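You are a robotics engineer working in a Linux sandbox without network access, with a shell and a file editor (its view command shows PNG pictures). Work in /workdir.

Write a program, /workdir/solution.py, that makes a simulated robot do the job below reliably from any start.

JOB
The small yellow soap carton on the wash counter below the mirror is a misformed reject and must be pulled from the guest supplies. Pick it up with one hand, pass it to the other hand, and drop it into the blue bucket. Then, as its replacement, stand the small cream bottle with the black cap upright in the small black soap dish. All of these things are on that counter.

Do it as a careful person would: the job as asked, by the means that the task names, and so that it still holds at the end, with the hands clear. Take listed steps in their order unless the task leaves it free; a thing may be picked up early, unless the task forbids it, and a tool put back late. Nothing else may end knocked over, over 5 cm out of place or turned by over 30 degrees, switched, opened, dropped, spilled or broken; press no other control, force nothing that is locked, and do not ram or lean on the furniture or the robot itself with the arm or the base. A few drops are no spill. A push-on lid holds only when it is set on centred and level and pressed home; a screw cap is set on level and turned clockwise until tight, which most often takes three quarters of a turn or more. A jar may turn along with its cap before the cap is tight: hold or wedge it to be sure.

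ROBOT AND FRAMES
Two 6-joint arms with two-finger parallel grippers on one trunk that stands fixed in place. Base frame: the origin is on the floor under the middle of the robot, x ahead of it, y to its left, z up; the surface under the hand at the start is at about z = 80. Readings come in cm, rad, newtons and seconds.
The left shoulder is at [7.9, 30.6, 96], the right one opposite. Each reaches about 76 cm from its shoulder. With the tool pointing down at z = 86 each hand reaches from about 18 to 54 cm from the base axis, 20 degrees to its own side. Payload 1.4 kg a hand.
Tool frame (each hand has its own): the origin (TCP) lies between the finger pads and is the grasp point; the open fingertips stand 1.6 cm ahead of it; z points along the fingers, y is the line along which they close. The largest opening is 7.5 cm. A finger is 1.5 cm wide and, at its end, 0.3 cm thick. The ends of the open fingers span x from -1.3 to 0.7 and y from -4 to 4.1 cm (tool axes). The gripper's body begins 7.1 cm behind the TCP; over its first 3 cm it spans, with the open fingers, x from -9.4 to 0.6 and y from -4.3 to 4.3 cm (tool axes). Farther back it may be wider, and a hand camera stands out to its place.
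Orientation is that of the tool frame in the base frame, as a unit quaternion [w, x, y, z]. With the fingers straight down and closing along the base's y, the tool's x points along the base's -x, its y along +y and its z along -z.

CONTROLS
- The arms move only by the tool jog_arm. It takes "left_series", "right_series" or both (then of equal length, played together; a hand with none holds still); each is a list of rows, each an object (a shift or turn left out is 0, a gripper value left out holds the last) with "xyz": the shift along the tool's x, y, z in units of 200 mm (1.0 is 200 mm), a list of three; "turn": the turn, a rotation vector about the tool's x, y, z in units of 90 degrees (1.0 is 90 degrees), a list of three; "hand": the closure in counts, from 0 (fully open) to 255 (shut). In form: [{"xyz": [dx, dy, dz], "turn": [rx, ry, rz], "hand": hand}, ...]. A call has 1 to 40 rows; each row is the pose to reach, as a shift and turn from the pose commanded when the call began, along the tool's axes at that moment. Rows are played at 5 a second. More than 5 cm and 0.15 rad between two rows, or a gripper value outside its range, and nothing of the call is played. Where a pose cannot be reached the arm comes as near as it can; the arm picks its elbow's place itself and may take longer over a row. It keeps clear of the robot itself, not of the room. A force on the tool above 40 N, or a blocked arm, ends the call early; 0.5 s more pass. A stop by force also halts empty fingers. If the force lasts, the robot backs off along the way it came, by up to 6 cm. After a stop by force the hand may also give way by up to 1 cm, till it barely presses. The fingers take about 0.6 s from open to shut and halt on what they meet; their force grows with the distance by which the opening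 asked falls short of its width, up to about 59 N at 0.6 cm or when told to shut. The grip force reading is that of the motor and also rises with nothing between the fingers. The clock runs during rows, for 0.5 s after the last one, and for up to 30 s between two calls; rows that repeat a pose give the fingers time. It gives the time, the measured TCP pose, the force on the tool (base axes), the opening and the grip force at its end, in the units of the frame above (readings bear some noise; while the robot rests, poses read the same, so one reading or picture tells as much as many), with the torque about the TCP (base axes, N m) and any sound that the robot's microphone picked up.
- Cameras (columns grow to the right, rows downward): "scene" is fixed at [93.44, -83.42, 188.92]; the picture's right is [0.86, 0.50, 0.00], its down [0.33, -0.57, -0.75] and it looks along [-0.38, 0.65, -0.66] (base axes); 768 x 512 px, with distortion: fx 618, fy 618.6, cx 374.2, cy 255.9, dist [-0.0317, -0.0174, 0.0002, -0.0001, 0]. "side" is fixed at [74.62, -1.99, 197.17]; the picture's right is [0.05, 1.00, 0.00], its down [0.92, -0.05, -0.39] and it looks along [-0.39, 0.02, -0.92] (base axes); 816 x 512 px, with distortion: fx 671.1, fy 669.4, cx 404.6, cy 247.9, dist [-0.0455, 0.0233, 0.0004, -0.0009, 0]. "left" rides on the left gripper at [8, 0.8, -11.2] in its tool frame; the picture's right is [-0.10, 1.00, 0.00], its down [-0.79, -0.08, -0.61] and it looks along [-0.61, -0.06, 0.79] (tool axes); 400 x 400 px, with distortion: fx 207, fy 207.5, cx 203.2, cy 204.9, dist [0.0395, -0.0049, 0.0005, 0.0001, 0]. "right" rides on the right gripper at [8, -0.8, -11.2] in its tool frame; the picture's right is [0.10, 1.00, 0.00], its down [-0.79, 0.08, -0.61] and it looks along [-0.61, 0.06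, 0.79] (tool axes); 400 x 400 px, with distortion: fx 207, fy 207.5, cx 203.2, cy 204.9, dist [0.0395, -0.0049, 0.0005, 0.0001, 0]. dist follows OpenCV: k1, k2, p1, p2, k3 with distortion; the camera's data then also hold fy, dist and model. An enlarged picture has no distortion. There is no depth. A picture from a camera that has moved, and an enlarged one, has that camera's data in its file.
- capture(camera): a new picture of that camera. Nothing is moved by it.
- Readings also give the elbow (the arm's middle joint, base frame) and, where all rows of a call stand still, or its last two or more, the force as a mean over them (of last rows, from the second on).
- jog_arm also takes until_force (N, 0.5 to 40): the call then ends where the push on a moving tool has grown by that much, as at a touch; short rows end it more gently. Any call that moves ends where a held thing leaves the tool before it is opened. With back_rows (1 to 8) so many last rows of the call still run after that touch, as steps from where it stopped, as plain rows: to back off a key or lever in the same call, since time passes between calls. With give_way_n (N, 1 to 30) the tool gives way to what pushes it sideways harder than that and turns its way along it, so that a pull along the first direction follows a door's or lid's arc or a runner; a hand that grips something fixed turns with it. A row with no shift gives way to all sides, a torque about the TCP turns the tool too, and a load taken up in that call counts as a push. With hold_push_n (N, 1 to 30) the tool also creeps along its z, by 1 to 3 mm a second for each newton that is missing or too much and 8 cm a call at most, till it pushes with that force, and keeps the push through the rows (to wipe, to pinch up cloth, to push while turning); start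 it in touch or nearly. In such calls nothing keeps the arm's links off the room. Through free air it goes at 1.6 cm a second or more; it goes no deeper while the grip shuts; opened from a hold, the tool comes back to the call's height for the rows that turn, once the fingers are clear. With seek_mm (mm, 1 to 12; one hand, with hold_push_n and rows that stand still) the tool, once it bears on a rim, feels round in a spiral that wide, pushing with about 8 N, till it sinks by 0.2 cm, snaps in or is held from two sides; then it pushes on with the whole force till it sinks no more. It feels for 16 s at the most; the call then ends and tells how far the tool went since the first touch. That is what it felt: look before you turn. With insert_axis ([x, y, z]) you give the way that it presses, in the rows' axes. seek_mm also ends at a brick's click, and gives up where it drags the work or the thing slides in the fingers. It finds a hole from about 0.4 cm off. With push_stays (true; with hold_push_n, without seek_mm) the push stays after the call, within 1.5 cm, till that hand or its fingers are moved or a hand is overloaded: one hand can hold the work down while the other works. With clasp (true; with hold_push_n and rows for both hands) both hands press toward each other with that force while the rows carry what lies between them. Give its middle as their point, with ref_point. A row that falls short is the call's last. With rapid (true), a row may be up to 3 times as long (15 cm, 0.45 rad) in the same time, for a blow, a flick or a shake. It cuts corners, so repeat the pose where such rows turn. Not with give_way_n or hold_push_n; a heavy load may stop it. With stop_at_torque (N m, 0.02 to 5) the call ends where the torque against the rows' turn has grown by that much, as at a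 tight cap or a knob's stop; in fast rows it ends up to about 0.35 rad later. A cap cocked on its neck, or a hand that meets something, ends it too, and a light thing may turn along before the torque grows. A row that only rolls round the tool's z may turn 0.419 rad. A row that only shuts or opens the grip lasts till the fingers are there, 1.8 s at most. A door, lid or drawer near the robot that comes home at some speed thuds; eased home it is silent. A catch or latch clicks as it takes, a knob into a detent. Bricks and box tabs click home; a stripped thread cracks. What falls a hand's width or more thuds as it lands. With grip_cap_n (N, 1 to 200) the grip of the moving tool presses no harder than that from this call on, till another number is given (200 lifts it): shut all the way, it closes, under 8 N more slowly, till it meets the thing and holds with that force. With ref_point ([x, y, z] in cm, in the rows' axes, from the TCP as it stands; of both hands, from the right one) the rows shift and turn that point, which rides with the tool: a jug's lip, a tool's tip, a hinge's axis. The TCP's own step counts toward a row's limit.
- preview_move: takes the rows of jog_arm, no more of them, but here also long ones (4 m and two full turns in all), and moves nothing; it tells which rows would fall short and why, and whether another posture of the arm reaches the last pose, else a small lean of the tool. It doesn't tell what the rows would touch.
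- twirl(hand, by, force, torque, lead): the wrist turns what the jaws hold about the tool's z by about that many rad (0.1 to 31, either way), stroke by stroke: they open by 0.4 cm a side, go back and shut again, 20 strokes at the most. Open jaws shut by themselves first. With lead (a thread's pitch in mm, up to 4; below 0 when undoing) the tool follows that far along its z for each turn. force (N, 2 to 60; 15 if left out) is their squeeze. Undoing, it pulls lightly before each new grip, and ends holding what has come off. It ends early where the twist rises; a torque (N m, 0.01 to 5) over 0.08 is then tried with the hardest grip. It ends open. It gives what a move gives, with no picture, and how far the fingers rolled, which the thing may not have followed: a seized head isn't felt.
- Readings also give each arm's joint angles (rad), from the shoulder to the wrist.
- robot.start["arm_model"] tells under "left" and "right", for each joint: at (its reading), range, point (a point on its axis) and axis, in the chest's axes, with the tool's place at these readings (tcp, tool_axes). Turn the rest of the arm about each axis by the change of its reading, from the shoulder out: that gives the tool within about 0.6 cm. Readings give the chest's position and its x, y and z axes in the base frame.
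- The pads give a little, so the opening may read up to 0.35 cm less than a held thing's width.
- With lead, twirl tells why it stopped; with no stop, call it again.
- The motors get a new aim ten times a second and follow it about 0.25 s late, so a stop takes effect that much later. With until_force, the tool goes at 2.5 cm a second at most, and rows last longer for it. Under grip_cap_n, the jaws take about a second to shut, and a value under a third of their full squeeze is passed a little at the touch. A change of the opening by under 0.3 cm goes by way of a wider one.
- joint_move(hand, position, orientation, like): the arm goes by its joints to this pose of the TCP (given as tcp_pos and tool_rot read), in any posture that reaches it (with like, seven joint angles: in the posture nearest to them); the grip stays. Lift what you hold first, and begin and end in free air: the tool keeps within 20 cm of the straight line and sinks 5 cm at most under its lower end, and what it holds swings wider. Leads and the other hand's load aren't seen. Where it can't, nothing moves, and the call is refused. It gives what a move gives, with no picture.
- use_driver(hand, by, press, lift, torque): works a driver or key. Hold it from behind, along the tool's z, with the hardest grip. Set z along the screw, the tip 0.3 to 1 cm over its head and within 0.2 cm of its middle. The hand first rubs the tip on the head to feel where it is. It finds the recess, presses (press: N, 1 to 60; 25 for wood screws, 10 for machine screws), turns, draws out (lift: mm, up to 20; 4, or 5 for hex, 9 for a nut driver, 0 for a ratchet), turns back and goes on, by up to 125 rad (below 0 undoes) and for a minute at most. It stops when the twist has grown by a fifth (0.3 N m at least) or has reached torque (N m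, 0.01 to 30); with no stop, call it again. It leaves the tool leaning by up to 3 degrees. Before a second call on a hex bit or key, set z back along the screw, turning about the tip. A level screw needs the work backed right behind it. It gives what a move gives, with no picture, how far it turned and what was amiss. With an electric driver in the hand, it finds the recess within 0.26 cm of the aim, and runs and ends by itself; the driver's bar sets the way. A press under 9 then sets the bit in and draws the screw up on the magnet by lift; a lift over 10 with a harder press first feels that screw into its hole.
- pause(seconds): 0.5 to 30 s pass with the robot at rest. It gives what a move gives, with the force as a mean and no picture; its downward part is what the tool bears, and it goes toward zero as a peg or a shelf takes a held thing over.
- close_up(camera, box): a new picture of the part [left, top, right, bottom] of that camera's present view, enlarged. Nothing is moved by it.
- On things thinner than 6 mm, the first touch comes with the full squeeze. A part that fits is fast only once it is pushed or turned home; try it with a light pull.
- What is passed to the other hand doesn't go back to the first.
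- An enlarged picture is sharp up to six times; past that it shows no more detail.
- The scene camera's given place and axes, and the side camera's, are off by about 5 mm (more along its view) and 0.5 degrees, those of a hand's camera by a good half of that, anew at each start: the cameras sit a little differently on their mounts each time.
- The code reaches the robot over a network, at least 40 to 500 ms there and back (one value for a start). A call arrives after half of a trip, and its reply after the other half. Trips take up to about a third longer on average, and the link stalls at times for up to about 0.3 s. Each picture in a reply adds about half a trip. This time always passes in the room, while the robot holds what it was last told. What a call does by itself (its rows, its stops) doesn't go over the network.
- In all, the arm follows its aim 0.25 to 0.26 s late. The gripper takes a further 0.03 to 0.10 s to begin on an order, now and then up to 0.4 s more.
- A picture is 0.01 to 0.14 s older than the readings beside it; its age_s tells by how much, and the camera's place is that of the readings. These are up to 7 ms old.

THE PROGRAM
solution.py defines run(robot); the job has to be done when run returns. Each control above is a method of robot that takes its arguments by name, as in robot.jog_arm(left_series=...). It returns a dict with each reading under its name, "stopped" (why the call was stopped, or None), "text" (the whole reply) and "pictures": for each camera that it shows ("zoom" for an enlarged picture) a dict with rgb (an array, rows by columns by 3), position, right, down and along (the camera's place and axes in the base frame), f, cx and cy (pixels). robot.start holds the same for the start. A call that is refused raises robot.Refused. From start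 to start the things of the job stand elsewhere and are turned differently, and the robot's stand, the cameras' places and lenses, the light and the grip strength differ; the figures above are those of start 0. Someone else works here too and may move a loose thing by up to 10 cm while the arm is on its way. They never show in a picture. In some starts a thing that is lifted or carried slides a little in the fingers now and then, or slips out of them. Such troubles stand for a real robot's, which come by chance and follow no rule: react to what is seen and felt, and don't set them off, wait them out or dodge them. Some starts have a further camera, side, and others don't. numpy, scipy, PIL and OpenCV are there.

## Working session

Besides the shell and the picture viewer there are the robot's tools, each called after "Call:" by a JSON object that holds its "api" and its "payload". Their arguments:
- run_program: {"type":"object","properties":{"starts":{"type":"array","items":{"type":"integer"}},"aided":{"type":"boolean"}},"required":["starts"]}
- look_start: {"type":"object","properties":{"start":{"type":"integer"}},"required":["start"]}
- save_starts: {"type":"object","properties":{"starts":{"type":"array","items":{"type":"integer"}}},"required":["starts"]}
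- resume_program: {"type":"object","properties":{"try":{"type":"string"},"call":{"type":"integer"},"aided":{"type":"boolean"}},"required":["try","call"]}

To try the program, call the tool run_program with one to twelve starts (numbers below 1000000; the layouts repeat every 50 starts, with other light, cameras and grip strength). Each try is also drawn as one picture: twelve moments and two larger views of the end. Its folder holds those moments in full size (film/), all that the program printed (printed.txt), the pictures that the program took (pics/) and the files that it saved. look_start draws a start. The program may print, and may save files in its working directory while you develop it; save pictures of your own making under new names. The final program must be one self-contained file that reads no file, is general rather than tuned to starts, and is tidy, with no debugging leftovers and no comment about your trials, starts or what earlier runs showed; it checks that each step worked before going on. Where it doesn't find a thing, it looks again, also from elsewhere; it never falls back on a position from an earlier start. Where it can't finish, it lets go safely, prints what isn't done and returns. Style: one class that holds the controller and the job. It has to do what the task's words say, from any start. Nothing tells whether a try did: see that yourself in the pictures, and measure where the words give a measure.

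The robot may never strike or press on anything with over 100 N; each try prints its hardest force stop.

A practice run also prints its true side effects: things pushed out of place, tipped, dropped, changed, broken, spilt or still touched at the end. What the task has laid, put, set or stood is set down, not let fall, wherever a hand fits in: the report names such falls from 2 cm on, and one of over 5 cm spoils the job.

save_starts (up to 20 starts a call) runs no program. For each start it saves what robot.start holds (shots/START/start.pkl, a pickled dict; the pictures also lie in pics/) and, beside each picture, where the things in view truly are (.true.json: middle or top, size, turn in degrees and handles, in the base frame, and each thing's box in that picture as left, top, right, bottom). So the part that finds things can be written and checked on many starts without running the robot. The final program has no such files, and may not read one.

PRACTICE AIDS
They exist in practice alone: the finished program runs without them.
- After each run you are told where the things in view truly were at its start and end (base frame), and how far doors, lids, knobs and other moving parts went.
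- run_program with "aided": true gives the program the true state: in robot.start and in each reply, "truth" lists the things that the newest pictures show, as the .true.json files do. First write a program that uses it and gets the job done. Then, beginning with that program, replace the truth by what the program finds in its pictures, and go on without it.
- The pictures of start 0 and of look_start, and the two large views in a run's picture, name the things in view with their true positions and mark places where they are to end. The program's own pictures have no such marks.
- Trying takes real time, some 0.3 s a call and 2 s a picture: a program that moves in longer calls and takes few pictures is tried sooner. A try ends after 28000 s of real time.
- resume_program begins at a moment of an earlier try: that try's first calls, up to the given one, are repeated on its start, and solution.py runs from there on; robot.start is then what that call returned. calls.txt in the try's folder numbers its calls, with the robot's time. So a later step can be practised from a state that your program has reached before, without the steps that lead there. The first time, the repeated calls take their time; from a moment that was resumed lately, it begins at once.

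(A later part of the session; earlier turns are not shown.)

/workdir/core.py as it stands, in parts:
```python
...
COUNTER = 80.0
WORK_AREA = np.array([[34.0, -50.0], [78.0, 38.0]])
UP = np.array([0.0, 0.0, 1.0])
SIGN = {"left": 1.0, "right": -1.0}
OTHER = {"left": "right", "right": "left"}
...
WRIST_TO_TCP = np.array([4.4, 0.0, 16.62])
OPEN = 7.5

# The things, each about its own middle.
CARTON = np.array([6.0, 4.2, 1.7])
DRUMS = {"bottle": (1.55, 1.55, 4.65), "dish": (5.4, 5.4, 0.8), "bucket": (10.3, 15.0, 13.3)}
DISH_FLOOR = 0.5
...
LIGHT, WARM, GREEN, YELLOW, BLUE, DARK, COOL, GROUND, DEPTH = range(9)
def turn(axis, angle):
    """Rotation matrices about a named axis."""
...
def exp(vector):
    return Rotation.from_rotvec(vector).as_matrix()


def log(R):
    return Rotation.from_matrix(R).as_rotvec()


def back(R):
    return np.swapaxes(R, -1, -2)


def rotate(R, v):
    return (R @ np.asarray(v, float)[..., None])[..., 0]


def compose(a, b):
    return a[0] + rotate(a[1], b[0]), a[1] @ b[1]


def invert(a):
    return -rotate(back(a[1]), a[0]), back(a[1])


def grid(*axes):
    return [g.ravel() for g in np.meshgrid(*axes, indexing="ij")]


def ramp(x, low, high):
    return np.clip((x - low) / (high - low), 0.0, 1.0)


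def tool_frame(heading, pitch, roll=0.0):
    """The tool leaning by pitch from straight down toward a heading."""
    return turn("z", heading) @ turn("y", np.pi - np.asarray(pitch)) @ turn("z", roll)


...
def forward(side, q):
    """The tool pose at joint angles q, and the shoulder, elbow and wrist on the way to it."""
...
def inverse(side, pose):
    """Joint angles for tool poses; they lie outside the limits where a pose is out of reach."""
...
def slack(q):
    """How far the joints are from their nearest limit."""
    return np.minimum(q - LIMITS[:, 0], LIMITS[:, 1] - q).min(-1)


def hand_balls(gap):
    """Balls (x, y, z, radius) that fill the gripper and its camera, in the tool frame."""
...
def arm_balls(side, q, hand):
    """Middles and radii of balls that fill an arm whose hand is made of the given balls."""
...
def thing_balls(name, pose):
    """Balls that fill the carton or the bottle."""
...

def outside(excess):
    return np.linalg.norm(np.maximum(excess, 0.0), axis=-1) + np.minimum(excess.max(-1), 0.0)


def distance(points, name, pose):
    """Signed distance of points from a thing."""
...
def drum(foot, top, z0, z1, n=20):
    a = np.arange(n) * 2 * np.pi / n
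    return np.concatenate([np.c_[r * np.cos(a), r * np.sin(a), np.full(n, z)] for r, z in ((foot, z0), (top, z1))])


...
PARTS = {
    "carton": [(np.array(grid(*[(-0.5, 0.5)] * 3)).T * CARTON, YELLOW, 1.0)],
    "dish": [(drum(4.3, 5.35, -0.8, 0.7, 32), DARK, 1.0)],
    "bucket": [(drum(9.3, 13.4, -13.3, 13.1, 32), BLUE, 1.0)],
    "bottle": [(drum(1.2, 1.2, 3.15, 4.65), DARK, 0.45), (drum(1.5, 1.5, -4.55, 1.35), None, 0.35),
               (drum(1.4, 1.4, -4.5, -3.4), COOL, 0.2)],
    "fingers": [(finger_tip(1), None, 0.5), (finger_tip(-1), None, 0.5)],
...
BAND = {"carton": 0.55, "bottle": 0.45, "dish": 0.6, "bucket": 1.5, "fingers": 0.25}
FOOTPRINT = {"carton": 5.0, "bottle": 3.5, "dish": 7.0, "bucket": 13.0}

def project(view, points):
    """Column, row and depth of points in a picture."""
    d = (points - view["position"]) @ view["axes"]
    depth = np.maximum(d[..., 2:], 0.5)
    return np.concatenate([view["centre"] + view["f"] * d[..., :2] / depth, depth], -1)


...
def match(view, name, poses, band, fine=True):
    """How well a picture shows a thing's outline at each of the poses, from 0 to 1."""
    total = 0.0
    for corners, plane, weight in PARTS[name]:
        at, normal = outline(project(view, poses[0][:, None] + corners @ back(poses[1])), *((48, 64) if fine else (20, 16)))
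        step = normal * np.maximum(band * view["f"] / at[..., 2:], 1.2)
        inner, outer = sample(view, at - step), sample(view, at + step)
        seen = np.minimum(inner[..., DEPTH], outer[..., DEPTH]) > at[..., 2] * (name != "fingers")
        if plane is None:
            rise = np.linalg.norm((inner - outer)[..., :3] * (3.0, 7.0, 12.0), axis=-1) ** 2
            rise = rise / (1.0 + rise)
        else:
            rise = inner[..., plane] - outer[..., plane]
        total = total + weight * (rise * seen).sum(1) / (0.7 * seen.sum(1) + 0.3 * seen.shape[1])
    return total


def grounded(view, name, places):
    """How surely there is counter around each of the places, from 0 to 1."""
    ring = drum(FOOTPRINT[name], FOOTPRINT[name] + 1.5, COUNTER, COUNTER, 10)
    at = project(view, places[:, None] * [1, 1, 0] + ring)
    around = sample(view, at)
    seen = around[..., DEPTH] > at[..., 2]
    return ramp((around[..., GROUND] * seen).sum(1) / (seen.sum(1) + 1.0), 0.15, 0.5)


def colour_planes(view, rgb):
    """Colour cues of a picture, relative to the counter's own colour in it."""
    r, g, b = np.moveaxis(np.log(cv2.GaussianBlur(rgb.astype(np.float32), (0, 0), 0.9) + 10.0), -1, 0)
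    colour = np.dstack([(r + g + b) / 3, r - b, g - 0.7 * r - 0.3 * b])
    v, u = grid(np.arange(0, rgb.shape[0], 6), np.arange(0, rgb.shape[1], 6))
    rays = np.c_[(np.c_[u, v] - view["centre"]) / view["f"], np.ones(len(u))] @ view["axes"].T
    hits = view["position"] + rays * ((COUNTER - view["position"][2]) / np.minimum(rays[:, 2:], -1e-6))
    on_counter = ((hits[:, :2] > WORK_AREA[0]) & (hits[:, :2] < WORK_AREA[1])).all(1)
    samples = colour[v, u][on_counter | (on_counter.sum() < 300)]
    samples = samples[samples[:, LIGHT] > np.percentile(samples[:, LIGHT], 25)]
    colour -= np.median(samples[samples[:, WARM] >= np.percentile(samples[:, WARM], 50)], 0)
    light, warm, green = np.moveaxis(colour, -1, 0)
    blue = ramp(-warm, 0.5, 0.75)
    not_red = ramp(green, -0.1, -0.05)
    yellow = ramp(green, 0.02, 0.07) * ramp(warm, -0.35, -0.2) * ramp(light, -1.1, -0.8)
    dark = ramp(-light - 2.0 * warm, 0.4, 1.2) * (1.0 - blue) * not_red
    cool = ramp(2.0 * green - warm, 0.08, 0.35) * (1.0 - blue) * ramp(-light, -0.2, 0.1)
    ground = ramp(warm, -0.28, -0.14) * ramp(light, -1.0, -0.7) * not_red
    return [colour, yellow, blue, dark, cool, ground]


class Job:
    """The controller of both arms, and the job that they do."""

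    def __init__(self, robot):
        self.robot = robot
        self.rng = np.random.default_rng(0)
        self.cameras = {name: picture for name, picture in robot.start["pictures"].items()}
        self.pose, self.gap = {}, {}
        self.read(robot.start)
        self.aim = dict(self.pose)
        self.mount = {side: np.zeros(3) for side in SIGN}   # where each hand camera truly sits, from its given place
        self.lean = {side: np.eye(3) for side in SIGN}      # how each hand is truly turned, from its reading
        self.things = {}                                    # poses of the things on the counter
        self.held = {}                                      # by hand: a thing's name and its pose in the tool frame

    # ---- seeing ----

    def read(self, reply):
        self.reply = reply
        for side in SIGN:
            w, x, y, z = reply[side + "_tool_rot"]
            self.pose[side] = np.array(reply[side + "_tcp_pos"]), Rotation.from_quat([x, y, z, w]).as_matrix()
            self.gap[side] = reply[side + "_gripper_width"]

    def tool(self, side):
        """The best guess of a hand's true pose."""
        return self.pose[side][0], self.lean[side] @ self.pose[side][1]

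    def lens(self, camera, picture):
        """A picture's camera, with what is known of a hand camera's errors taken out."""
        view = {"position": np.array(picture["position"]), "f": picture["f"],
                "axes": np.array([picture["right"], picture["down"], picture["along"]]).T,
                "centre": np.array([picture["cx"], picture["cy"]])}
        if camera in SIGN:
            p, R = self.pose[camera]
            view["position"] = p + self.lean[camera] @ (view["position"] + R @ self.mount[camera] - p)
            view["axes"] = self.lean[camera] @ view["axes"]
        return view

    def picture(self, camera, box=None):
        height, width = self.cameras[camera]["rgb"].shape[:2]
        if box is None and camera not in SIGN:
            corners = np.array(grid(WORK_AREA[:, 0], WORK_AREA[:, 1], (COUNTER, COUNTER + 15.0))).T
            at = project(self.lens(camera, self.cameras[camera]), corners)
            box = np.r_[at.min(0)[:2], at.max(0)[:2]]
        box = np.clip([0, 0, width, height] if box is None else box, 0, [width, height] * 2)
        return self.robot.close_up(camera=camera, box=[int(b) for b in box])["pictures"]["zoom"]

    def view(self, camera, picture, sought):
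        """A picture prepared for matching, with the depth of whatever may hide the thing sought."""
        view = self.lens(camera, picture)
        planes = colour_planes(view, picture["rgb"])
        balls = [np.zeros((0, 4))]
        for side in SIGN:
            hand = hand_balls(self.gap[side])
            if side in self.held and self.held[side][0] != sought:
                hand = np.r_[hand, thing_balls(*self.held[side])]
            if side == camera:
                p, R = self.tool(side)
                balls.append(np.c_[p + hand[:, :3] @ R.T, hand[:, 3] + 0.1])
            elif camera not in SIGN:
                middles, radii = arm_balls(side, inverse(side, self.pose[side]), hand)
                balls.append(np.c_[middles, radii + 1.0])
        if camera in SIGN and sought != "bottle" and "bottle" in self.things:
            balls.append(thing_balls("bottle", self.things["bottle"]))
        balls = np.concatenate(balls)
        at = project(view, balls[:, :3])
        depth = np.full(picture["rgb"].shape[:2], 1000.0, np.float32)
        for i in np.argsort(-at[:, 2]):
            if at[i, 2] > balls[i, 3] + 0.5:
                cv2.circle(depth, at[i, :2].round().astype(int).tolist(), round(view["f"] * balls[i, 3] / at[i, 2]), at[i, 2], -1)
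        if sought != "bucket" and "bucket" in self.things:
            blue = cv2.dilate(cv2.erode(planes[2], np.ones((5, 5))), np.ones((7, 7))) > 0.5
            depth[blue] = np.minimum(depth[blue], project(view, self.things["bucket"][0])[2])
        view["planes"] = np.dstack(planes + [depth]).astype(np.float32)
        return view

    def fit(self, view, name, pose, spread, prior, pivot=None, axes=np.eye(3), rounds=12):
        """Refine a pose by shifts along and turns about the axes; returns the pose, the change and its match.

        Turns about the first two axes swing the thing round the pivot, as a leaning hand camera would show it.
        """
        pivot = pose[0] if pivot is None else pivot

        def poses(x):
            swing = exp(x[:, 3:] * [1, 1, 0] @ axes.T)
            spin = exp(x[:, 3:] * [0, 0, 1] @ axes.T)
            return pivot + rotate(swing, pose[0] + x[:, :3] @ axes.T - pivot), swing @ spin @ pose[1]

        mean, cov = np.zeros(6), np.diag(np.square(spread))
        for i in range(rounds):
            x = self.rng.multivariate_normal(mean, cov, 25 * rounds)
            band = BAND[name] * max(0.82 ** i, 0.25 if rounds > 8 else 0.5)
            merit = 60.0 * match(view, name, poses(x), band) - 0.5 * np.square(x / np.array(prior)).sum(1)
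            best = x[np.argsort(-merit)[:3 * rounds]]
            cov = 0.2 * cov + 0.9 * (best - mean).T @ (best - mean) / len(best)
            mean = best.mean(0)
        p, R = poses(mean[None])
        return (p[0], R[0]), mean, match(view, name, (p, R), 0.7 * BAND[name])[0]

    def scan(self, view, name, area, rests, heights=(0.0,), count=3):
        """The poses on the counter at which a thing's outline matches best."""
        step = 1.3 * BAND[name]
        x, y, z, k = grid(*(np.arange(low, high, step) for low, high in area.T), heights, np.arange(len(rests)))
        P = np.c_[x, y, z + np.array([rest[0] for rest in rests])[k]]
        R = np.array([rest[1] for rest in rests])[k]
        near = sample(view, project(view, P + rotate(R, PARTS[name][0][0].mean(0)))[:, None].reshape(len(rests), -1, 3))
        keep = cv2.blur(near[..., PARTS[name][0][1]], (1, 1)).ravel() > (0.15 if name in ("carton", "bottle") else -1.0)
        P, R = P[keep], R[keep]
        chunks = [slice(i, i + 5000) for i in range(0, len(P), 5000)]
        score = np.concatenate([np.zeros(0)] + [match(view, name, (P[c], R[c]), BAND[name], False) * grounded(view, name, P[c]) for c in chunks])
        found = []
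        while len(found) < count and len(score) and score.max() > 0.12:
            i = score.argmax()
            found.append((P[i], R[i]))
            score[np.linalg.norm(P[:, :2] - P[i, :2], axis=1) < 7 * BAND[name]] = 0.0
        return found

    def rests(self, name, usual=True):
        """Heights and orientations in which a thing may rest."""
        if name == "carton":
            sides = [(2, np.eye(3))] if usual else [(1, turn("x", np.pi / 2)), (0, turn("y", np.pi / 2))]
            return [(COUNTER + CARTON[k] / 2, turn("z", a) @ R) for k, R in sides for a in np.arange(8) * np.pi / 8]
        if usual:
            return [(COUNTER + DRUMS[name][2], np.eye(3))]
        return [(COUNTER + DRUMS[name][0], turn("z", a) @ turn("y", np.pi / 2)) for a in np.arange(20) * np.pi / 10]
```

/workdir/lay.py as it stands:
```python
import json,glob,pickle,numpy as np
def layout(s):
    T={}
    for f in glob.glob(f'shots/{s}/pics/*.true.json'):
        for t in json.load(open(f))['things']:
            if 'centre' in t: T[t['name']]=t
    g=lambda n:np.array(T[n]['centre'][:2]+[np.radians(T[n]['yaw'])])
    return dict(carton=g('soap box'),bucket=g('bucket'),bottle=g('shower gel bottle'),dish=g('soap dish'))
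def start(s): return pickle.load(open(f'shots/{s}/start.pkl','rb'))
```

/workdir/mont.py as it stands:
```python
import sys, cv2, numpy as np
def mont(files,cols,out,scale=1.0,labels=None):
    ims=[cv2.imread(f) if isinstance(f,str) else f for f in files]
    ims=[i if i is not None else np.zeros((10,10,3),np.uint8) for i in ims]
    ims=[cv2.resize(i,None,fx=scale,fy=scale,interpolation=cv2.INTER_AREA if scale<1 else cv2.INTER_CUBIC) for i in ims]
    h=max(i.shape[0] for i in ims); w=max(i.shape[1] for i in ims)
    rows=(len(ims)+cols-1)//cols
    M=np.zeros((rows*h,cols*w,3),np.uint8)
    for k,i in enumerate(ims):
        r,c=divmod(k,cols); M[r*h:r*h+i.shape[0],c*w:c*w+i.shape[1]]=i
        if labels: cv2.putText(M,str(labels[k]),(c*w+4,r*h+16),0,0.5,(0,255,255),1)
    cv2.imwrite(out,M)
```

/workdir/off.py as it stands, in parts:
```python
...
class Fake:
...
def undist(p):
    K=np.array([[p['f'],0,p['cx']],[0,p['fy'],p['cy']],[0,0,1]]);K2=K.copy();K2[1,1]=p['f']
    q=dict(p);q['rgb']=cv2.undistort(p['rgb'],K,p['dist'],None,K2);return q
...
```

View /workdir/v/m1.png

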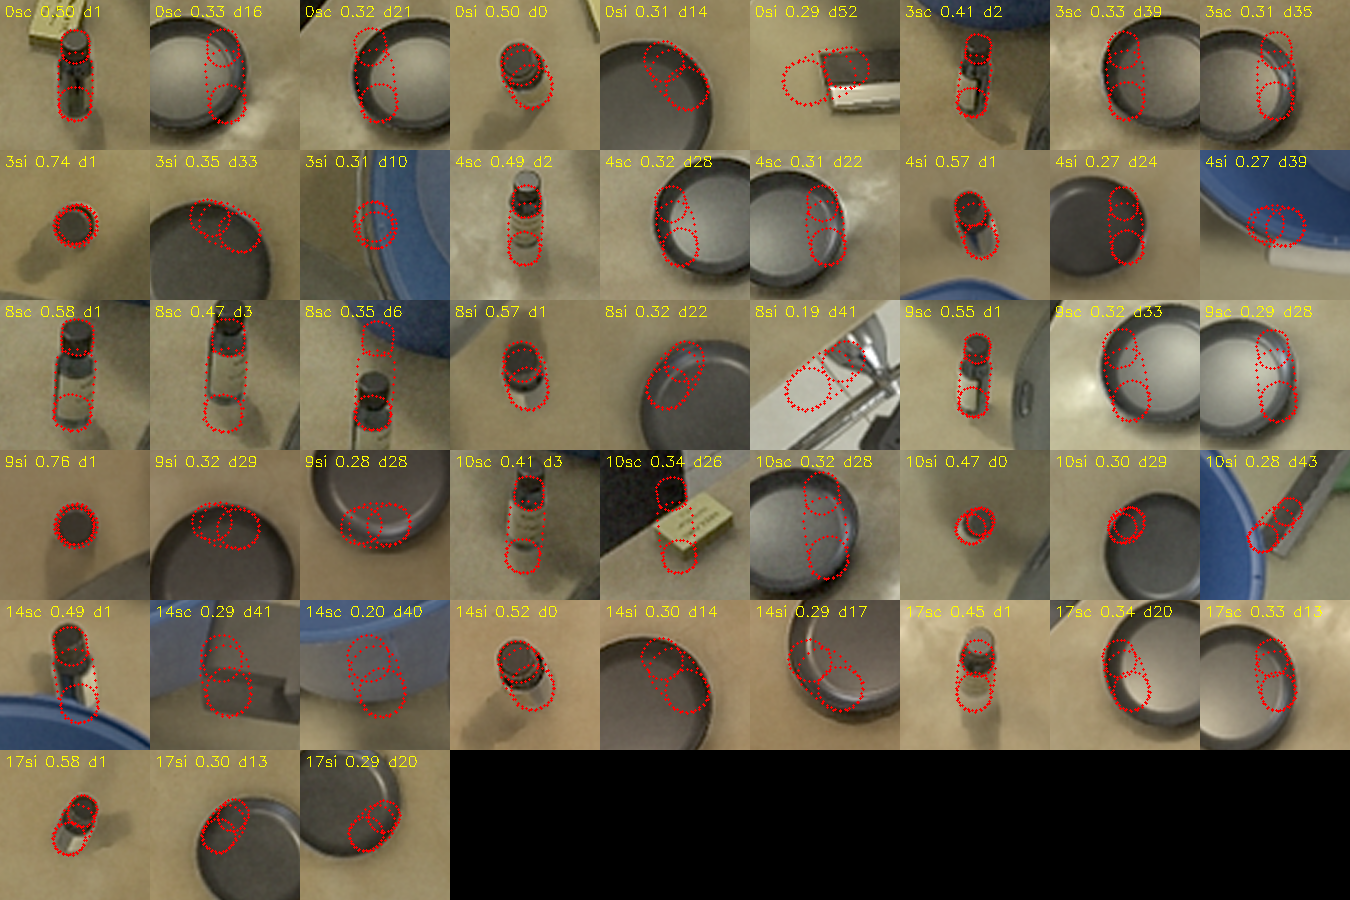

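```bash
cd /workdir && python - <<'E'
s=open('core.py').read()
head=s[:s.index('class Job:')]
head=head.replace('''            rise = inner[..., plane] - outer[..., plane]
''','''            rise = inner[..., plane] - outer[..., plane]
        opposite = np.roll(np.where(seen, rise, 1.0), seen.shape[1] // 2, 1)
        rise = 0.4 * rise + 0.6 * np.minimum(rise, opposite)
''')
head=head.replace('''"bottle": [(drum(1.2, 1.2, 3.15, 4.65), DARK, 0.45), (drum(1.5, 1.5, -4.55, 1.35), None, 0.35),
               (drum(1.4, 1.4, -4.5, -3.4), COOL, 0.2)],''','''"bottle": [(drum(1.1, 1.2, 2.8, 4.65), DARK, 0.45), (drum(1.48, 1.48, -4.55, 1.1), None, 0.35),
               (drum(1.4, 1.4, -4.5, -3.5), COOL, 0.2)],''')
head=head.replace('''FOOTPRINT = {"carton": 5.0, "bottle": 3.5, "dish": 7.0, "bucket": 13.0}''','''FOOTPRINT = {"carton": 5.0, "bottle": 3.5, "dish": 7.0}
SURE = {"carton": 0.45, "bottle": 0.25, "dish": 0.4, "bucket": 0.35, "fingers": 0.3}''')
head=head.replace('''    """How surely there is counter around each of the places, from 0 to 1."""
''','''    """How surely there is counter around each of the places, from 0 to 1."""
    if name not in FOOTPRINT:
        return np.ones(len(places))
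''')
i=head.index('def colour_planes')
head=head[:i]+'''def colours(rgb):
    """Lightness, warmth and greenness, on a scale on which shade changes only the first."""
    r, g, b = np.moveaxis(np.log(cv2.GaussianBlur(rgb.astype(np.float32), (0, 0), 0.9) + 10.0), -1, 0)
    return np.dstack([(r + g + b) / 3, r - b, g - 0.7 * r - 0.3 * b])


def counter_tone(view, colour):
    """The counter's own colour in a picture, and whether enough of the counter is in view to tell."""
    v, u = grid(np.arange(0, colour.shape[0], 6), np.arange(0, colour.shape[1], 6))
    rays = np.c_[(np.c_[u, v] - view["centre"]) / view["f"], np.ones(len(u))] @ view["axes"].T
    hits = view["position"] + rays * ((COUNTER - view["position"][2]) / np.minimum(rays[:, 2:], -1e-6))
    on_counter = (np.abs(hits[:, 0] - 60.0) < 18.0) & (np.abs(hits[:, 1]) < 52.0)
    enough = on_counter.sum() > 300
    samples = colour[v, u][on_counter | ~enough]
    samples = samples[samples[:, LIGHT] >= np.percentile(samples[:, LIGHT], 25)]
    return np.median(samples[samples[:, WARM] >= np.percentile(samples[:, WARM], 50)], 0), enough


def cues(colour):
    """The planes by which the things are told from the counter, from colours relative to the counter's."""
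    light, warm, green = np.moveaxis(colour, -1, 0)
    blue = ramp(-warm, 0.5, 0.75)
    not_red = ramp(green, -0.1, -0.05)
    yellow = ramp(green, 0.02, 0.07) * ramp(warm, -0.35, -0.2) * ramp(light, -1.1, -0.8)
    dark = ramp(-light - 2.0 * warm, 0.4, 1.2) * (1.0 - blue) * not_red
    cool = ramp(2.0 * green - warm, 0.08, 0.35) * (1.0 - blue) * ramp(-light, -0.2, 0.1)
    ground = ramp(warm, -0.28, -0.14) * ramp(light, -1.0, -0.7) * not_red
    return [light, warm, green, yellow, blue, dark, cool, ground]


def rests(name, usual):
    """Heights and orientations in which a thing may rest on the counter."""
    if name == "carton":
        sides = [(2, np.eye(3))] if usual else [(1, turn("x", np.pi / 2)), (0, turn("y", np.pi / 2))]
        return [(COUNTER + CARTON[k] / 2, turn("z", a) @ R) for k, R in sides for a in np.arange(8) * np.pi / 8]
    if usual:
        return [(COUNTER + DRUMS[name][2], np.eye(3))]
    return [(COUNTER + DRUMS[name][0], turn("z", a) @ turn("y", np.pi / 2)) for a in np.arange(20) * np.pi / 10]


def scan(view, name, area, stands, heights):
    """The few poses on the counter at which a thing's outline matches best."""
    step = 1.3 * BAND[name]
    x, y, z, k = grid(*(np.arange(low, high, step) for low, high in area.T), heights, np.arange(len(stands)))
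    P = np.c_[x, y, z + np.array([height for height, _ in stands])[k]]
    R = np.array([R for _, R in stands])[k]
    corners, plane, _ = PARTS[name][0]
    likely = np.pad(cv2.dilate(view["planes"][..., plane], np.ones((9, 9))) > 0.3, 1)
    u, v = np.clip(project(view, P + R @ corners.mean(0))[:, :2] + 1, 0, np.array(likely.shape[::-1]) - 1).astype(int).T
    P, R = P[likely[v, u]], R[likely[v, u]]
    score = np.zeros(len(P))
    for i in range(0, len(P), 5000):
        part = slice(i, i + 5000)
        score[part] = match(view, name, (P[part], R[part]), BAND[name], False) * grounded(view, name, P[part])
    found = []
    while len(found) < 3 and len(P) and score.max() > 0.08:
        i = score.argmax()
        found.append((P[i], R[i]))
        score[np.linalg.norm(P[:, :2] - P[i, :2], axis=1) < 7 * BAND[name]] = 0.0
    return found


def nearest_twin(pose, model):
    """Of the poses in which the carton looks the same, the one nearest to the model."""
    twins = [pose[1] * signs for signs in ((1, 1, 1), (1, -1, -1), (-1, 1, -1), (-1, -1, 1))]
    return pose[0], max(twins, key=lambda R: np.trace(R.T @ model[1]))


'''
head=head.replace('''def grid(*axes):''','''def shifted(pose, by):
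    return pose[0] + by, pose[1]


def apart(a, b):
    """The distance and the angle between two poses."""
    return np.linalg.norm(a[0] - b[0]), np.linalg.norm(log(a[1].T @ b[1]))


def grid(*axes):''')
head=head.replace('''def outside(excess):''','''def between(a, b):
    """The least gap between two sets of balls, each given as middles and radii."""
    square = np.square(a[0]).sum(-1)[..., None] + np.square(b[0]).sum(-1)[..., None, :] - 2.0 * a[0] @ back(b[0])
    return (np.sqrt(np.maximum(square, 0.0)) - a[1][:, None] - b[1]).min((-1, -2))


def outside(excess):''')
head=head.replace('''OPEN = 7.5
''','''OPEN = 7.5
GRIP_FORCE = 25.0
PARK = {"left": ([24.0, 42.0, 106.0], 0.0, 0.45), "right": ([32.0, -32.0, 106.0], 0.35, 0.45)}
LOOKOUTS = [([42.0, -18.0, 104.0], 0.6, 0.45), ([28.0, -45.0, 104.0], 0.2, 0.45), ([50.0, -28.0, 104.0], 1.2, 0.5)]
''')
body='''class Job:
    """The controller of both arms, and the job that they do. A step that fails raises RuntimeError."""

    def __init__(self, robot):
        self.robot = robot
        self.rng = np.random.default_rng(0)
        self.cameras = robot.start["pictures"]
        self.fixed = [camera for camera in self.cameras if camera not in SIGN]
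        self.pose, self.gap, self.force = {}, {}, {}
        self.read(robot.start)
        self.mount = {side: np.zeros(3) for side in SIGN}   # where each hand camera truly sits, from its given place
        self.tone = {}                                      # by camera: the counter's colour
        self.things = {}                                    # poses of the things on the counter
        self.held = {}                                      # by hand: a thing's name and its pose in the tool frame
        self.way_out = {}                                   # by hand: the straight way back from close work
        self.passed = self.discarded = self.placed = False

    def read(self, reply):
        for side in SIGN:
            w, x, y, z = reply[side + "_tool_rot"]
            self.pose[side] = np.array(reply[side + "_tcp_pos"]), Rotation.from_quat([x, y, z, w]).as_matrix()
            self.gap[side] = reply[side + "_gripper_width"]
            self.force[side] = np.array(reply[side + "_wrist_force"])

    # ---- seeing ----

    def lens(self, camera, picture):
        position = np.array(picture["position"])
        if camera in SIGN:
            position = position + self.pose[camera][1] @ self.mount[camera]
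        return {"camera": camera, "position": position, "f": picture["f"], "centre": np.array([picture["cx"], picture["cy"]]),
                "axes": np.array([picture["right"], picture["down"], picture["along"]]).T}

    def picture(self, camera):
        """An undistorted picture: a hand camera's whole view, or the work area from a fixed camera."""
        height, width = self.cameras[camera]["rgb"].shape[:2]
        box = [0, 0, width, height]
        if camera in self.fixed:
            corners = np.array(grid(WORK_AREA[:, 0], WORK_AREA[:, 1], (COUNTER, COUNTER + 15.0))).T
            at = project(self.lens(camera, self.cameras[camera]), corners)
            box = np.clip(np.r_[at.min(0)[:2], at.max(0)[:2]], 0, [width, height] * 2).astype(int).tolist()
        return self.robot.close_up(camera=camera, box=box)["pictures"]["zoom"]

    def view(self, camera, picture, sought):
        """A picture prepared for matching, with the depth of whatever may hide the thing sought."""
        view = self.lens(camera, picture)
        colour = colours(picture["rgb"])
        tone, enough = counter_tone(view, colour)
        if camera not in self.tone or enough and tone[WARM] > self.tone[camera][WARM] - 0.08:
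            self.tone[camera] = tone
        planes = cues(colour - self.tone[camera])
        balls = []
        for side in SIGN:
            hand = self.hand(side, self.gap[side], sought)
            if side == camera:
                balls.append(np.c_[self.pose[side][0] + hand[:, :3] @ self.pose[side][1].T, hand[:, 3] + 0.1])
            else:
                middles, radii = arm_balls(side, inverse(side, self.pose[side]), hand)
                balls.append(np.c_[middles, radii + (0.3 if camera in SIGN else 1.0)])
        if camera in SIGN and sought != "bottle" and "bottle" in self.things:
            balls.append(thing_balls("bottle", self.things["bottle"]))
        balls = np.concatenate(balls)
        at = project(view, balls[:, :3])
        depth = np.full(colour.shape[:2], 1000.0, np.float32)
        for i in np.argsort(-at[:, 2]):
            if at[i, 2] > balls[i, 3] + 0.5:
                cv2.circle(depth, at[i, :2].round().astype(int).tolist(), round(view["f"] * balls[i, 3] / at[i, 2]), at[i, 2], -1)
        if sought != "bucket" and "bucket" in self.things and camera in self.fixed:
            blue = cv2.dilate(cv2.erode(planes[BLUE], np.ones((5, 5))), np.ones((7, 7))) > 0.5
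            depth[blue] = np.minimum(depth[blue], project(view, self.things["bucket"][0])[2])
        view["planes"] = np.dstack(planes + [depth]).astype(np.float32)
        return view

    def fit(self, view, name, pose, spread, prior, axes=np.eye(3), pivot=None, rounds=12):
        """Refine a pose by shifts along the axes and turns about them; returns its match and the pose.

        Turns about the first two axes swing the thing round the pivot, as a leaning hand's camera would show it,
        so the pose is returned twice: as it is seen, and without that swing.
        """
        pivot = pose[0] if pivot is None else pivot

        def poses(x):
            swing = exp(x[:, 3:] * [1, 1, 0] @ axes.T)
            spin = exp(x[:, 3:] * [0, 0, 1] @ axes.T)
            return pivot + rotate(swing, pose[0] + x[:, :3] @ axes.T - pivot), swing @ spin @ pose[1]

        mean, cov = np.zeros(6), np.diag(np.square(spread))
        for i in range(rounds):
            x = self.rng.multivariate_normal(mean, cov, 20 * rounds)
            band = BAND[name] * max(0.82 ** i, 0.25)
            merit = 60.0 * match(view, name, poses(x), band) - 0.5 * np.square(x / np.array(prior)).sum(1)
            best = x[np.argsort(-merit)[:3 * rounds]]
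            cov = 0.2 * cov + 0.9 * (best - mean).T @ (best - mean) / len(best)
            mean = best.mean(0)
        P, R = poses(np.array([mean, mean * [1, 1, 1, 0, 0, 1]]))
        return match(view, name, (P[:1], R[:1]), 0.7 * BAND[name])[0], (P[0], R[0]), (P[1], R[1])

    def detect(self, view, name, area, stands):
        """The best match of a thing that rests within an area, as fit gives it."""
        band, spin = BAND[name], 0.15 * (len(stands) > 1)
        found = [(0.0, None, None)]
        for pose in scan(view, name, area, stands, (-0.8, 0.0, 0.8) if view["camera"] in SIGN else (0.0,)):
            if view["camera"] in SIGN:
                p, R = self.pose[view["camera"]]
                axes = turn("z", np.arctan2(R[1, 1], R[0, 1]))
                score, seen, level = self.fit(view, name, pose, [band, band, 0.5, 0.025, 0.04, spin],
                                              [9.0, 9.0, 0.5, 0.025, 0.06, 9.0], axes, p)
            else:
                score, seen, level = self.fit(view, name, pose, [band, band, 0, 0, 0, spin], [9.0] * 6, rounds=5)
            found.append((score * grounded(view, name, seen[0][None])[0], seen, level))
        return max(found, key=lambda result: result[0])

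    def around(self, name):
        """The part of the counter in which a thing may be by now."""
        return self.things[name][0][:2] + np.array([[-13.0], [13.0]]) if name in self.things else WORK_AREA

    def survey(self, cameras=None, names=("bucket", "dish", "bottle", "carton")):
        """Bring the places of the things on the counter up to date; returns the names of those seen."""
        pictures = {camera: self.picture(camera) for camera in cameras or self.fixed}
        seen = set()
        for name in names:
            if name in [held[0] for held in self.held.values()] or name == "carton" and self.discarded:
                continue
            views = [self.view(camera, picture, name) for camera, picture in pictures.items()]
            found = [self.detect(view, name, self.around(name), rests(name, True)) for view in views]
            if max(score for score, _, _ in found) < SURE[name] + 0.2 and name == "carton":
                found += [self.detect(view, name, self.around(name), rests(name, False)) for view in views]
            score, _, pose = max(found, key=lambda result: result[0])
            if score < SURE[name]:
                continue
            seen.add(name)
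            agreeing = [p for s, _, p in found if s > SURE[name] and np.linalg.norm(p[0] - pose[0]) < 4.0]
            pose = np.r_[np.mean([p[:2] for p, _ in agreeing], 0), pose[0][2]], pose[1]
            if name not in self.things or np.linalg.norm(pose[0] - self.things[name][0]) > 3.0:
                self.things[name] = pose
        return seen

    def find(self, name):
        """Make sure of where a thing is, looking also from elsewhere if need be."""
        if name in self.survey():
            return
        for position, heading, pitch in [PARK["right"]] + LOOKOUTS:
            pose = np.array(position), tool_frame(heading, pitch)
            if self.room("right", inverse("right", pose)) > 3.0:
                self.travel("right", pose)
                self.things.pop(name, None) if name != "bucket" else None
                if self.survey(self.fixed + ["right"], [name]):
                    return
        raise LookupError(f"the {name} is nowhere to be seen")

    def sight(self, side, name):
        """A thing on the counter as a hand's camera sees it; moving to that pose cancels the arm's own errors."""
        old = self.things[name]
        view = self.view(side, self.picture(side), name)
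        usual = abs(old[1][2, 2]) > 0.7
        score, seen, level = self.detect(view, name, self.around(name), rests(name, usual))
        if score < SURE[name] * (1.4 if name == "carton" else 1.0):
            raise RuntimeError(f"the {side} hand does not see the {name} where it was")
        if name == "carton":
            seen, level = nearest_twin(seen, old), nearest_twin(level, old)
        self.things[name] = level
        return seen

    def inspect(self, side):
        """Measure how a thing lies in the hand that holds it."""
        name, grip = self.held[side]
        view = self.view(side, self.picture(side), name)
        tool = self.pose[side]
        fits = [self.fit(view, name, compose(tool, grip), [0.5 * k, 0.2, 0.5 * k, 0.04, 0.1 * k, 0.04],
                         [1.0, 0.3, 1.0, 0.05, 0.3, 0.05], tool[1]) for k in (0.6, 2.0)]
        score, seen, _ = max(fits, key=lambda result: result[0])
        if score > SURE[name]:
            self.held[side] = name, compose(invert(tool), seen)

    def calibrate(self, side, earlier):
        """Find where a hand's camera sits from its open fingers, which stay dark while the background changes."""
        picture = self.picture(side)
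        self.view(side, picture, "fingers")
        tone = self.tone[side]
        view = self.view(side, dict(picture, rgb=np.maximum(picture["rgb"], earlier["rgb"])), "fingers")
        self.tone[side] = tone
        p, R = self.pose[side]
        score, seen, _ = self.fit(view, "fingers", (p, R), [0.4, 0.4, 0.4, 0, 0, 0], [1.0] * 6, R)
        if score > SURE["fingers"]:
            self.mount[side] = (p - seen[0]) @ R

    # ---- planning ----

    def hand(self, side, gap, without=None):
        """Balls that fill a hand and what it holds."""
        if side in self.held and self.held[side][0] != without:
            return np.r_[hand_balls(gap), thing_balls(*self.held[side])]
        return hand_balls(gap)

    def room(self, side, q, gap=None, skip=()):
        """How much room an arm has at joint angles q, in cm; nearness to a joint's limit counts as want of room."""
        room = np.atleast_1d(30.0 * (slack(q) - 0.04))
        near = room > -3.0
        hand = self.hand(side, self.gap[side] if gap is None else gap)
        middles, radii = arm_balls(side, np.atleast_2d(q)[near], hand)
        gaps = [outside(np.abs(middles - [2.0, 0.0, 88.0]) - [12.0, 40.0, 4.0]), 60.0 - middles[..., 1], 84.0 - middles[..., 0]]
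        gaps += [distance(middles, name, pose) for name, pose in self.things.items() if name not in skip]
        height = middles[..., 2] - COUNTER + 2.0
        if "counter" in skip:
            height = height + 9.0 * (radii < 1.8)
        least = (np.minimum(np.min(gaps, 0), height) - radii).min(-1)
        other = OTHER[side]
        if other not in skip:
            rival = arm_balls(other, inverse(other, self.pose[other]), self.hand(other, self.gap[other]))
            least = np.minimum(least, between((middles[:, ::2], radii[::2]), rival))
        room[near] = np.minimum(room[near], least)
        return room.reshape(q.shape[:-1])

    def search(self, merit, low, high, count=3000):
        """The point of a box at which a merit is highest, and that merit."""
        low, high = np.array(low, float), np.array(high, float)
        x = self.rng.uniform(low, high, (count, len(low)))
        for i in range(6):
            top = x[np.argsort(-merit(x))[:25]]
            noise = self.rng.normal(size=(300, len(low))) * (high - low) * 0.08 * 0.7 ** i
            x = np.r_[top, np.clip(top.repeat(12, 0) + noise, low, high)]
        value = merit(x)
        return x[value.argmax()], value.max()

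    def carton_grip(self, side):
        """The best grip on the lying carton, near one end so that the other stays free, and the way in from above."""
        p, R = self.things["carton"]
        up = np.abs(R[2]).argmax()
        ahead, sign, pitch = grid([k for k in range(3) if k != up], (-1.0, 1.0), np.radians(np.arange(10, 56, 5)))
        u = R.T[ahead] * sign[:, None]
        width = CARTON[3 - up - ahead]
        behind = np.maximum(0.5 * CARTON[ahead] - 2.0, 0.0) + 0.25 * np.cos(pitch) + 0.9 * np.sin(pitch)
        height = np.maximum(1.6 * np.cos(pitch) + 0.6 * np.sin(pitch) + 0.2, CARTON[up] - 0.8) - CARTON[up] / 2
        tool = p - behind[:, None] * u + height[:, None] * UP, tool_frame(np.arctan2(u[:, 1], u[:, 0]), pitch)
        way = np.tile(6.5 * UP, (len(u), 1))
        merit = self.grip_room(side, "carton", tool, way) - 0.8 * (width > 5.0) - 1.5 * np.abs(pitch - 0.6)
        return tool, way, merit

    def bottle_grip(self, side):
        """The best grip on the standing bottle's body, and the way in from behind."""
        heading, pitch = grid(np.radians(np.arange(-60, 111, 5)), np.radians(np.arange(25, 66, 2.5)))
        u = turn("z", heading)[..., 0]
        tool = self.things["bottle"][0] + 0.4 * UP - 0.2 * u, tool_frame(heading, pitch)
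        way = 2.5 * UP - 8.0 * u
        roomy = self.grip_room(side, "bottle", tool, way, 6.0)
        return tool, way, np.minimum(roomy, 3.5) + 0.1 * roomy - 2.0 * np.abs(pitch - 0.75)

    def grip_room(self, side, name, tool, way, enough=4.0):
        rooms = [self.room(side, inverse(side, shifted(tool, k * way)), OPEN, (name, "counter")) for k in (0.0, 0.5, 1.0)]
        return np.minimum(np.min(rooms, 0), enough)

    def takes(self, giver):
        """Grips in the carton's frame by which the other hand can take it across its thickness, and their merits."""
        flip, angle, x, y = grid((-0.5, 0.5), np.arange(24) / 12, np.linspace(-2.1, 2.1, 7), np.linspace(-1.2, 1.2, 5))
        P = np.c_[x, y, 0 * x]
        R = turn("z", np.pi * angle) @ turn("y", np.pi / 2) @ turn("z", np.pi * flip)
        p, Q = invert(self.held[giver][1])
        giving = np.r_[hand_balls(self.gap[giver]), hand_balls(OPEN)]
        taking = np.r_[hand_balls(TAKING_GAP), hand_balls(CARTON[2])]
        room = between((P[:, None] + taking[:, :3] @ back(R), taking[:, 3]), (p + giving[:, :3] @ Q.T, giving[:, 3]))
        pad = np.array([[a, 0.0, b] for a, b in ((0.4, 1.5), (-0.6, 1.5), (0.4, 0.3), (-1.2, 0.3), (0.4, -0.9), (-1.6, -0.9))])
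        cover = ramp((CARTON / 2 - np.abs(P[:, None] + pad @ back(R)))[..., :2].min(-1), -0.3, 0.3).mean(-1)
        merit = 3.0 * np.minimum(room, 1.2) + 2.0 * cover
        keep = [i + merit[i:i + 35].argmax() for i in range(0, len(merit), 35)]
        keep = [i for i in keep if room[i] > min(0.5, room.max() - 0.1)]
        return (P[keep], R[keep]), merit[keep] - merit.max()

    def meeting(self, giver):
        """Where the hands meet: the giver's pose, and the taker's grip in the carton's frame."""
        taker, grip = OTHER[giver], self.held[giver][1]
        takes, quality = self.takes(giver)

        def poses(x):
            R = tool_frame(x[:, 3], x[:, 4], x[:, 5])
            give = x[:, :3] - R @ grip[0], R
            k = x[:, 6].astype(int)
            return give, compose(compose(give, grip), (takes[0][k], takes[1][k])), k

        def merit(x):
            give, take, k = poses(x)
            arms = [(giver, give), (taker, take), (giver, shifted(give, -6.0 * give[1][..., 2])),
                    (taker, shifted(take, -7.0 * take[1][..., 2]))]
            joints = [inverse(side, pose) for side, pose in arms]
            room = 30.0 * (np.min([slack(q) for q in joints], 0) - 0.1)
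            good = np.argsort(-room)[:400]
            room -= 20.0
            rooms = [self.room(side, q[good], skip=SIGN) for (side, _), q in zip(arms, joints)]
            room[good] = np.min(rooms + [room[good] + 20.0], 0)
            value = np.minimum(room, 4.5) + quality[k] - 0.08 * (x[:, 2] - COUNTER) - 0.15 * np.abs(x[:, 0] - 54.0)
            for name in ("bottle", "dish"):
                if name in self.things:
                    value -= 0.25 * np.maximum(10.0 - np.linalg.norm(x[:, :2] - self.things[name][0][:2], axis=1), 0.0)
            return value

        x, value = self.search(merit, [47.0, -24.0, 86.0, -0.3, 0.3, -2.0, 0.0], [60.0, 8.0, 124.0, 2.2, 2.0, 2.0, len(quality) - 0.01], 40000)
        give, _, k = poses(x[None])
        if value < -6.0:
            raise RuntimeError("the hands cannot meet")
        return (give[0][0], give[1][0]), (takes[0][k[0]], takes[1][k[0]])

    # ---- moving ----

    def jog(self, side, rows, **options):
        """One call of the arm; checks that it ran to its end and that nothing held was lost."""
        reply = self.robot.jog_arm(**{side + "_series": rows}, **options)
        self.read(reply)
        for hand in list(self.held):
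            if self.gap[hand] < 0.8:
                raise RuntimeError(f"the {self.held.pop(hand)[0]} slipped out of the {hand} hand")
        if reply["stopped"]:
            raise RuntimeError(f"the {side} arm was stopped: {reply['stopped']}")

    def follow(self, side, P, R):
        """Run a hand through poses, the first of which is where it stands."""
        for i in range(0, len(P) - 1, 40):
            shifts = (P[i + 1:i + 41] - P[i]) @ R[i] / 20.0
            turns = log(R[i].T @ R[i + 1:i + 41]) / (np.pi / 2)
            self.jog(side, [{"xyz": s.tolist(), "turn": t.tolist()} for s, t in zip(shifts, turns)])

    def move(self, side, target, step=1.2):
        """Move in a straight line."""
        p, R = self.pose[side]
        way, angle = apart((p, R), target)
        t = np.linspace(0.0, 1.0, 2 + int(max(way / step, angle / 0.06)))[:, None]
        self.follow(side, p + t * (target[0] - p), R @ exp(t * log(R.T @ target[1])))

    def settle(self, side, target, within=0.2):
        """Move in a straight line, then make up for what the joints' friction has left."""
        for _ in range(6):
            self.move(side, target)
            way, angle = apart(self.pose[side], target)
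            if way < within and angle < 0.03:
                break

    def travel(self, side, target, upright=False):
        """Go to a pose on a curve that keeps clear of everything; upright keeps a held thing so, and low."""
        p, R = self.pose[side]
        start, end = inverse(side, (p, R)), inverse(side, target)
        margin = 4.0 if upright else 6.0

        def curve(t, bend):
            bulge = np.c_[3 * t * (1 - t) ** 2, 3 * t * t * (1 - t)] @ bend
            if upright:
                return inverse(side, (p + t[:, None] * (target[0] - p) + 12.0 * bulge[..., :3], R @ exp(t[:, None] * log(R.T @ target[1]))))
            return start + t[:, None] * (end - start) + bulge

        t = np.linspace(0.0, 1.0, 24)
        mean, spread = np.zeros((2, 6)), np.full((2, 6), 0.6)
        least = min(self.room(side, np.array([start, end])).min() - 0.7, 2.0)
        for i in range(24):
            bends = mean + spread * self.rng.normal(size=(80, 2, 6))
            bends[0] = mean
            Q = curve(t, bends)
            room = self.room(side, Q)
            cost = np.linalg.norm(np.diff(Q, axis=1), axis=-1).sum(-1) + np.square(np.maximum(margin - room, 0.0)).mean(-1)
            cost += 3.0 * np.maximum(least + 0.5 - room.min(-1), 0.0)
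            order = np.argsort(cost)
            if i >= 7 and room[order[0]].min() > least:
                break
            mean, spread = bends[order[:10]].mean(0), 1.25 * bends[order[:10]].std(0)
        else:
            raise RuntimeError(f"the {side} arm has no free way")
        for count in range(3, 200):
            t = np.linspace(0.0, 1.0, count)
            (P, Rs), _ = forward(side, curve(t * t * (3 - 2 * t), bends[order[0]]))
            pace = max(np.linalg.norm(np.diff(P, axis=0), axis=1).max() / 3.0, np.linalg.norm(log(back(Rs[:-1]) @ Rs[1:]), axis=1).max() / 0.11)
            if pace < (0.7 if side in self.held else 1.0):
                break
        self.follow(side, P, Rs)
        self.move(side, target)

    def close_in(self, side, goal, way, stages):
        """Approach a pose along a way, asking anew at each stage where the pose is."""
        self.way_out[side] = way
        target = goal()
        for stage in stages:
            self.settle(side, shifted(target, stage * way))
            old, target = target, goal()
            shift, angle = apart(old, target)
            if shift > 1.8 or angle > 0.25:
                raise RuntimeError("the thing has moved")
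        if apart(self.pose[side], target)[0] > 0.35:
            self.settle(side, target)
        if apart(self.pose[side], target)[0] > 0.8:
            raise RuntimeError(f"the {side} hand did not get to its place")

    def withdraw(self, side):
        if side in self.way_out:
            self.move(side, shifted(self.pose[side], self.way_out.pop(side)))

    def park(self, side):
        position, heading, pitch = PARK[side]
        self.withdraw(side)
        self.travel(side, (np.array(position), tool_frame(heading, pitch)))

    def open(self, side, gap=OPEN):
        self.held.pop(side, None)
        self.jog(side, [{"hand": round(255 * (1.0 - gap / OPEN))}] * 2)

    def grasp(self, side, name, pose, width):
        """Shut a hand on a thing that is seen at a pose, and check that it holds it by that width."""
        grip = compose(invert(self.pose[side]), pose)
        self.jog(side, [{"hand": 255}] * 4, grip_cap_n=GRIP_FORCE)
        if not width - 0.6 < self.gap[side] < width + 0.4:
            raise RuntimeError(f"the {side} hand shut to {self.gap[side]:.1f} cm on the {name}")
        self.held[side] = name, (grip[0] * [1, 0, 1], grip[1])
        self.things.pop(name, None)

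    # ---- the job ----

    def prepare(self):
        earlier = {side: self.picture(side) for side in SIGN}
        self.park("right")
        self.calibrate("right", earlier["right"])
        self.find("bucket")
        self.park("left")
        self.calibrate("left", earlier["left"])

    def pick(self, side, name):
        """Pick a thing up from the counter."""
        self.find(name)
        for _ in range(4):
            planned = self.things[name]
            tools, ways, merit = self.carton_grip(side) if name == "carton" else self.bottle_grip(side)
            i = merit.argmax()
            tool, way = (tools[0][i], tools[1][i]), ways[i]
            if self.grip_room(side, name, tool, way) < 0.5:
                raise RuntimeError(f"the {side} hand cannot get at the {name}")
            self.travel(side, shifted(tool, way))
            self.survey(names=[other for other in self.things if other != name])
            self.sight(side, name)
            grip = compose(invert(planned), tool)
            shift, angle = apart(planned, self.things[name])
            if shift < 2.5 and angle < 0.2 and self.grip_room(side, name, compose(self.things[name], grip), way) > min(1.5, merit[i]):
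                break
        self.close_in(side, lambda: compose(self.sight(side, name), grip), way, (0.45, 0.0))
        width = np.abs(grip[1][:, 1]) @ CARTON if name == "carton" else 2 * DRUMS[name][0]
        self.grasp(side, name, compose(self.pose[side], invert(grip)), width)
        self.way_out[side] = (6.5 if name == "carton" else 3.5) * UP
        self.withdraw(side)
        self.inspect(side)

    def hand_over(self):
        """Pass the carton from the right hand to the left."""
        give, take = self.meeting("right")
        self.travel("right", give)
        self.inspect("right")
        self.open("left", TAKING_GAP)
        tool = compose(compose(self.pose["right"], self.held["right"][1]), take)
        way = -7.0 * tool[1][:, 2]
        self.travel("left", shifted(tool, way))

        def goal():
            view = self.view("left", self.picture("left"), "carton")
            expected = compose(self.pose["right"], self.held["right"][1])
            score, seen, _ = self.fit(view, "carton", expected, [0.7] * 3 + [0.06] * 3, [0.8] * 3 + [0.08] * 3)
            if score < SURE["carton"]:
                raise RuntimeError("the left hand does not see the carton")
            return compose(seen, take)

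        self.close_in("left", goal, way, (0.5, 0.0))
        self.grasp("left", "carton", compose(self.pose["left"], invert(take)), CARTON[2])
        del self.way_out["left"]
        self.open("right")
        self.passed = True
        self.way_out["right"] = -7.0 * self.pose["right"][1][:, 2]
        self.park("right")

    def drop(self):
        """Let the carton fall into the bucket from the left hand."""
        self.inspect("left")
        self.find("bucket")
        for _ in range(3):
            middle = self.things["bucket"][0]

            def poses(x):
                R = tool_frame(x[:, 3], x[:, 4], x[:, 5])
                return middle + x[:, :3] - R @ self.held["left"][1][0], R

            def merit(x):
                tool = poses(x)
                room = self.room("left", inverse("left", tool), OPEN)
                return np.minimum(room, 4.0) - 0.3 * np.hypot(x[:, 0], x[:, 1]) - 0.1 * x[:, 2] - 3.0 * np.abs(tool[1][:, 2, 1])

            P, R = poses(self.search(merit, [-4.0, -4.0, 15.0, -1.2, 0.3, -0.5], [4.0, 4.0, 28.0, 0.6, 1.4, 0.5], 1000)[0][None])
            self.travel("left", (P[0], R[0]))
            self.survey(names=["bucket"])
            if np.linalg.norm((compose(self.pose["left"], self.held["left"][1])[0] - self.things["bucket"][0])[:2]) < 6.5:
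                break
        else:
            raise RuntimeError("the left hand did not get over the bucket")
        self.jog("left", [{}])
        self.open("left")
        self.park("left")
        if "carton" in self.survey():
            raise RuntimeError("the carton fell beside the bucket")
        self.discarded = True

    def stand_bottle(self):
        """Set the held bottle down in the dish, and check that it stands there."""
        side = "right"
        self.find("dish")
        seat = (DISH_FLOOR - DRUMS["dish"][2] + DRUMS["bottle"][2]) * UP
        for _ in range(4):
            planned = self.things["dish"]
            spin = np.arange(72) * np.pi / 36
            tools = compose((planned[0] + seat, turn("z", spin)), invert(self.held[side][1]))
            back_off = -8.0 * tools[1][..., 2] * [1, 1, 0] / np.linalg.norm(tools[1][:, :2, 2], axis=1, keepdims=True) + 2.5 * UP
            room = np.min([self.room(side, inverse(side, shifted(tools, by)), skip=("dish", "counter")) for by in (0.0, 3.0 * UP, back_off)], 0)
            change = np.linalg.norm(log(self.pose[side][1].T @ tools[1]), axis=1)
            i = (np.minimum(room, 5.0) - change).argmax()
            if room[i] < 0.5:
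                raise RuntimeError("the right hand cannot get at the dish")
            self.travel(side, (tools[0][i] + 3.0 * UP, tools[1][i]), upright=True)
            self.sight(side, "dish")
            if apart(planned, self.things["dish"])[0] < 3.0:
                break
        axis = tools[1][i][:, 1]

        def goal():
            self.inspect(side)
            seen = self.sight(side, "dish")
            return compose(compose(seen, (seat - 0.15 * UP, turn("z", spin[i]))), invert(self.held[side][1]))

        self.close_in(side, goal, 3.0 * UP, (0.45, 0.0))
        self.things["bottle"] = compose(self.pose[side], self.held[side][1])
        self.open(side)
        self.way_out[side] = back_off[i]
        self.withdraw(side)
        off = self.sight(side, "bottle")[0] - self.sight(side, "dish")[0]
        if np.linalg.norm(off[:2]) > 2.2:
            raise RuntimeError("the bottle does not stand in the dish")
        self.placed = True

    def step(self):
        """Do the next part of the job."""
        if not self.discarded:
            if not self.held:
                self.pick("left" if self.passed else "right", "carton")
            elif "left" in self.held:
                self.drop()
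            else:
                self.hand_over()
        elif not self.held:
            self.pick("right", "bottle")
        else:
            self.stand_bottle()

    def recover(self):
        for side in SIGN:
            if side not in self.held:
                self.open(side, TAKING_GAP if OTHER[side] in self.held else OPEN)
            self.withdraw(side)

    def run(self):
        self.prepare()
        setbacks = 0
        while not self.placed and setbacks < 6:
            try:
                self.step()
            except RuntimeError as trouble:
                print("Setback:", trouble)
                setbacks += 1
                self.recover()
        self.park("right")


def run(robot):
    Job(robot).run()
'''
head=head.replace('GRIP_FORCE = 25.0\n','GRIP_FORCE = 25.0\nTAKING_GAP = 4.6\n')
open('core.py','w').write(head+body)
E
cat > dev.py <<'E'


# ---------------- development tail ----------------
import pickle, time, traceback
np.set_printoptions(precision=2, suppress=True, linewidth=200)
NAMES = {'carton': 'soap box', 'bottle': 'shower gel bottle', 'dish': 'soap dish', 'bucket': 'bucket'}
OPTS = dict()


class Dev(Job):
    def __init__(s, robot):
        s.t = 0; s.pics = []; s.fits = []; s.truth = None; s.fmax = 0
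        super().__init__(robot)
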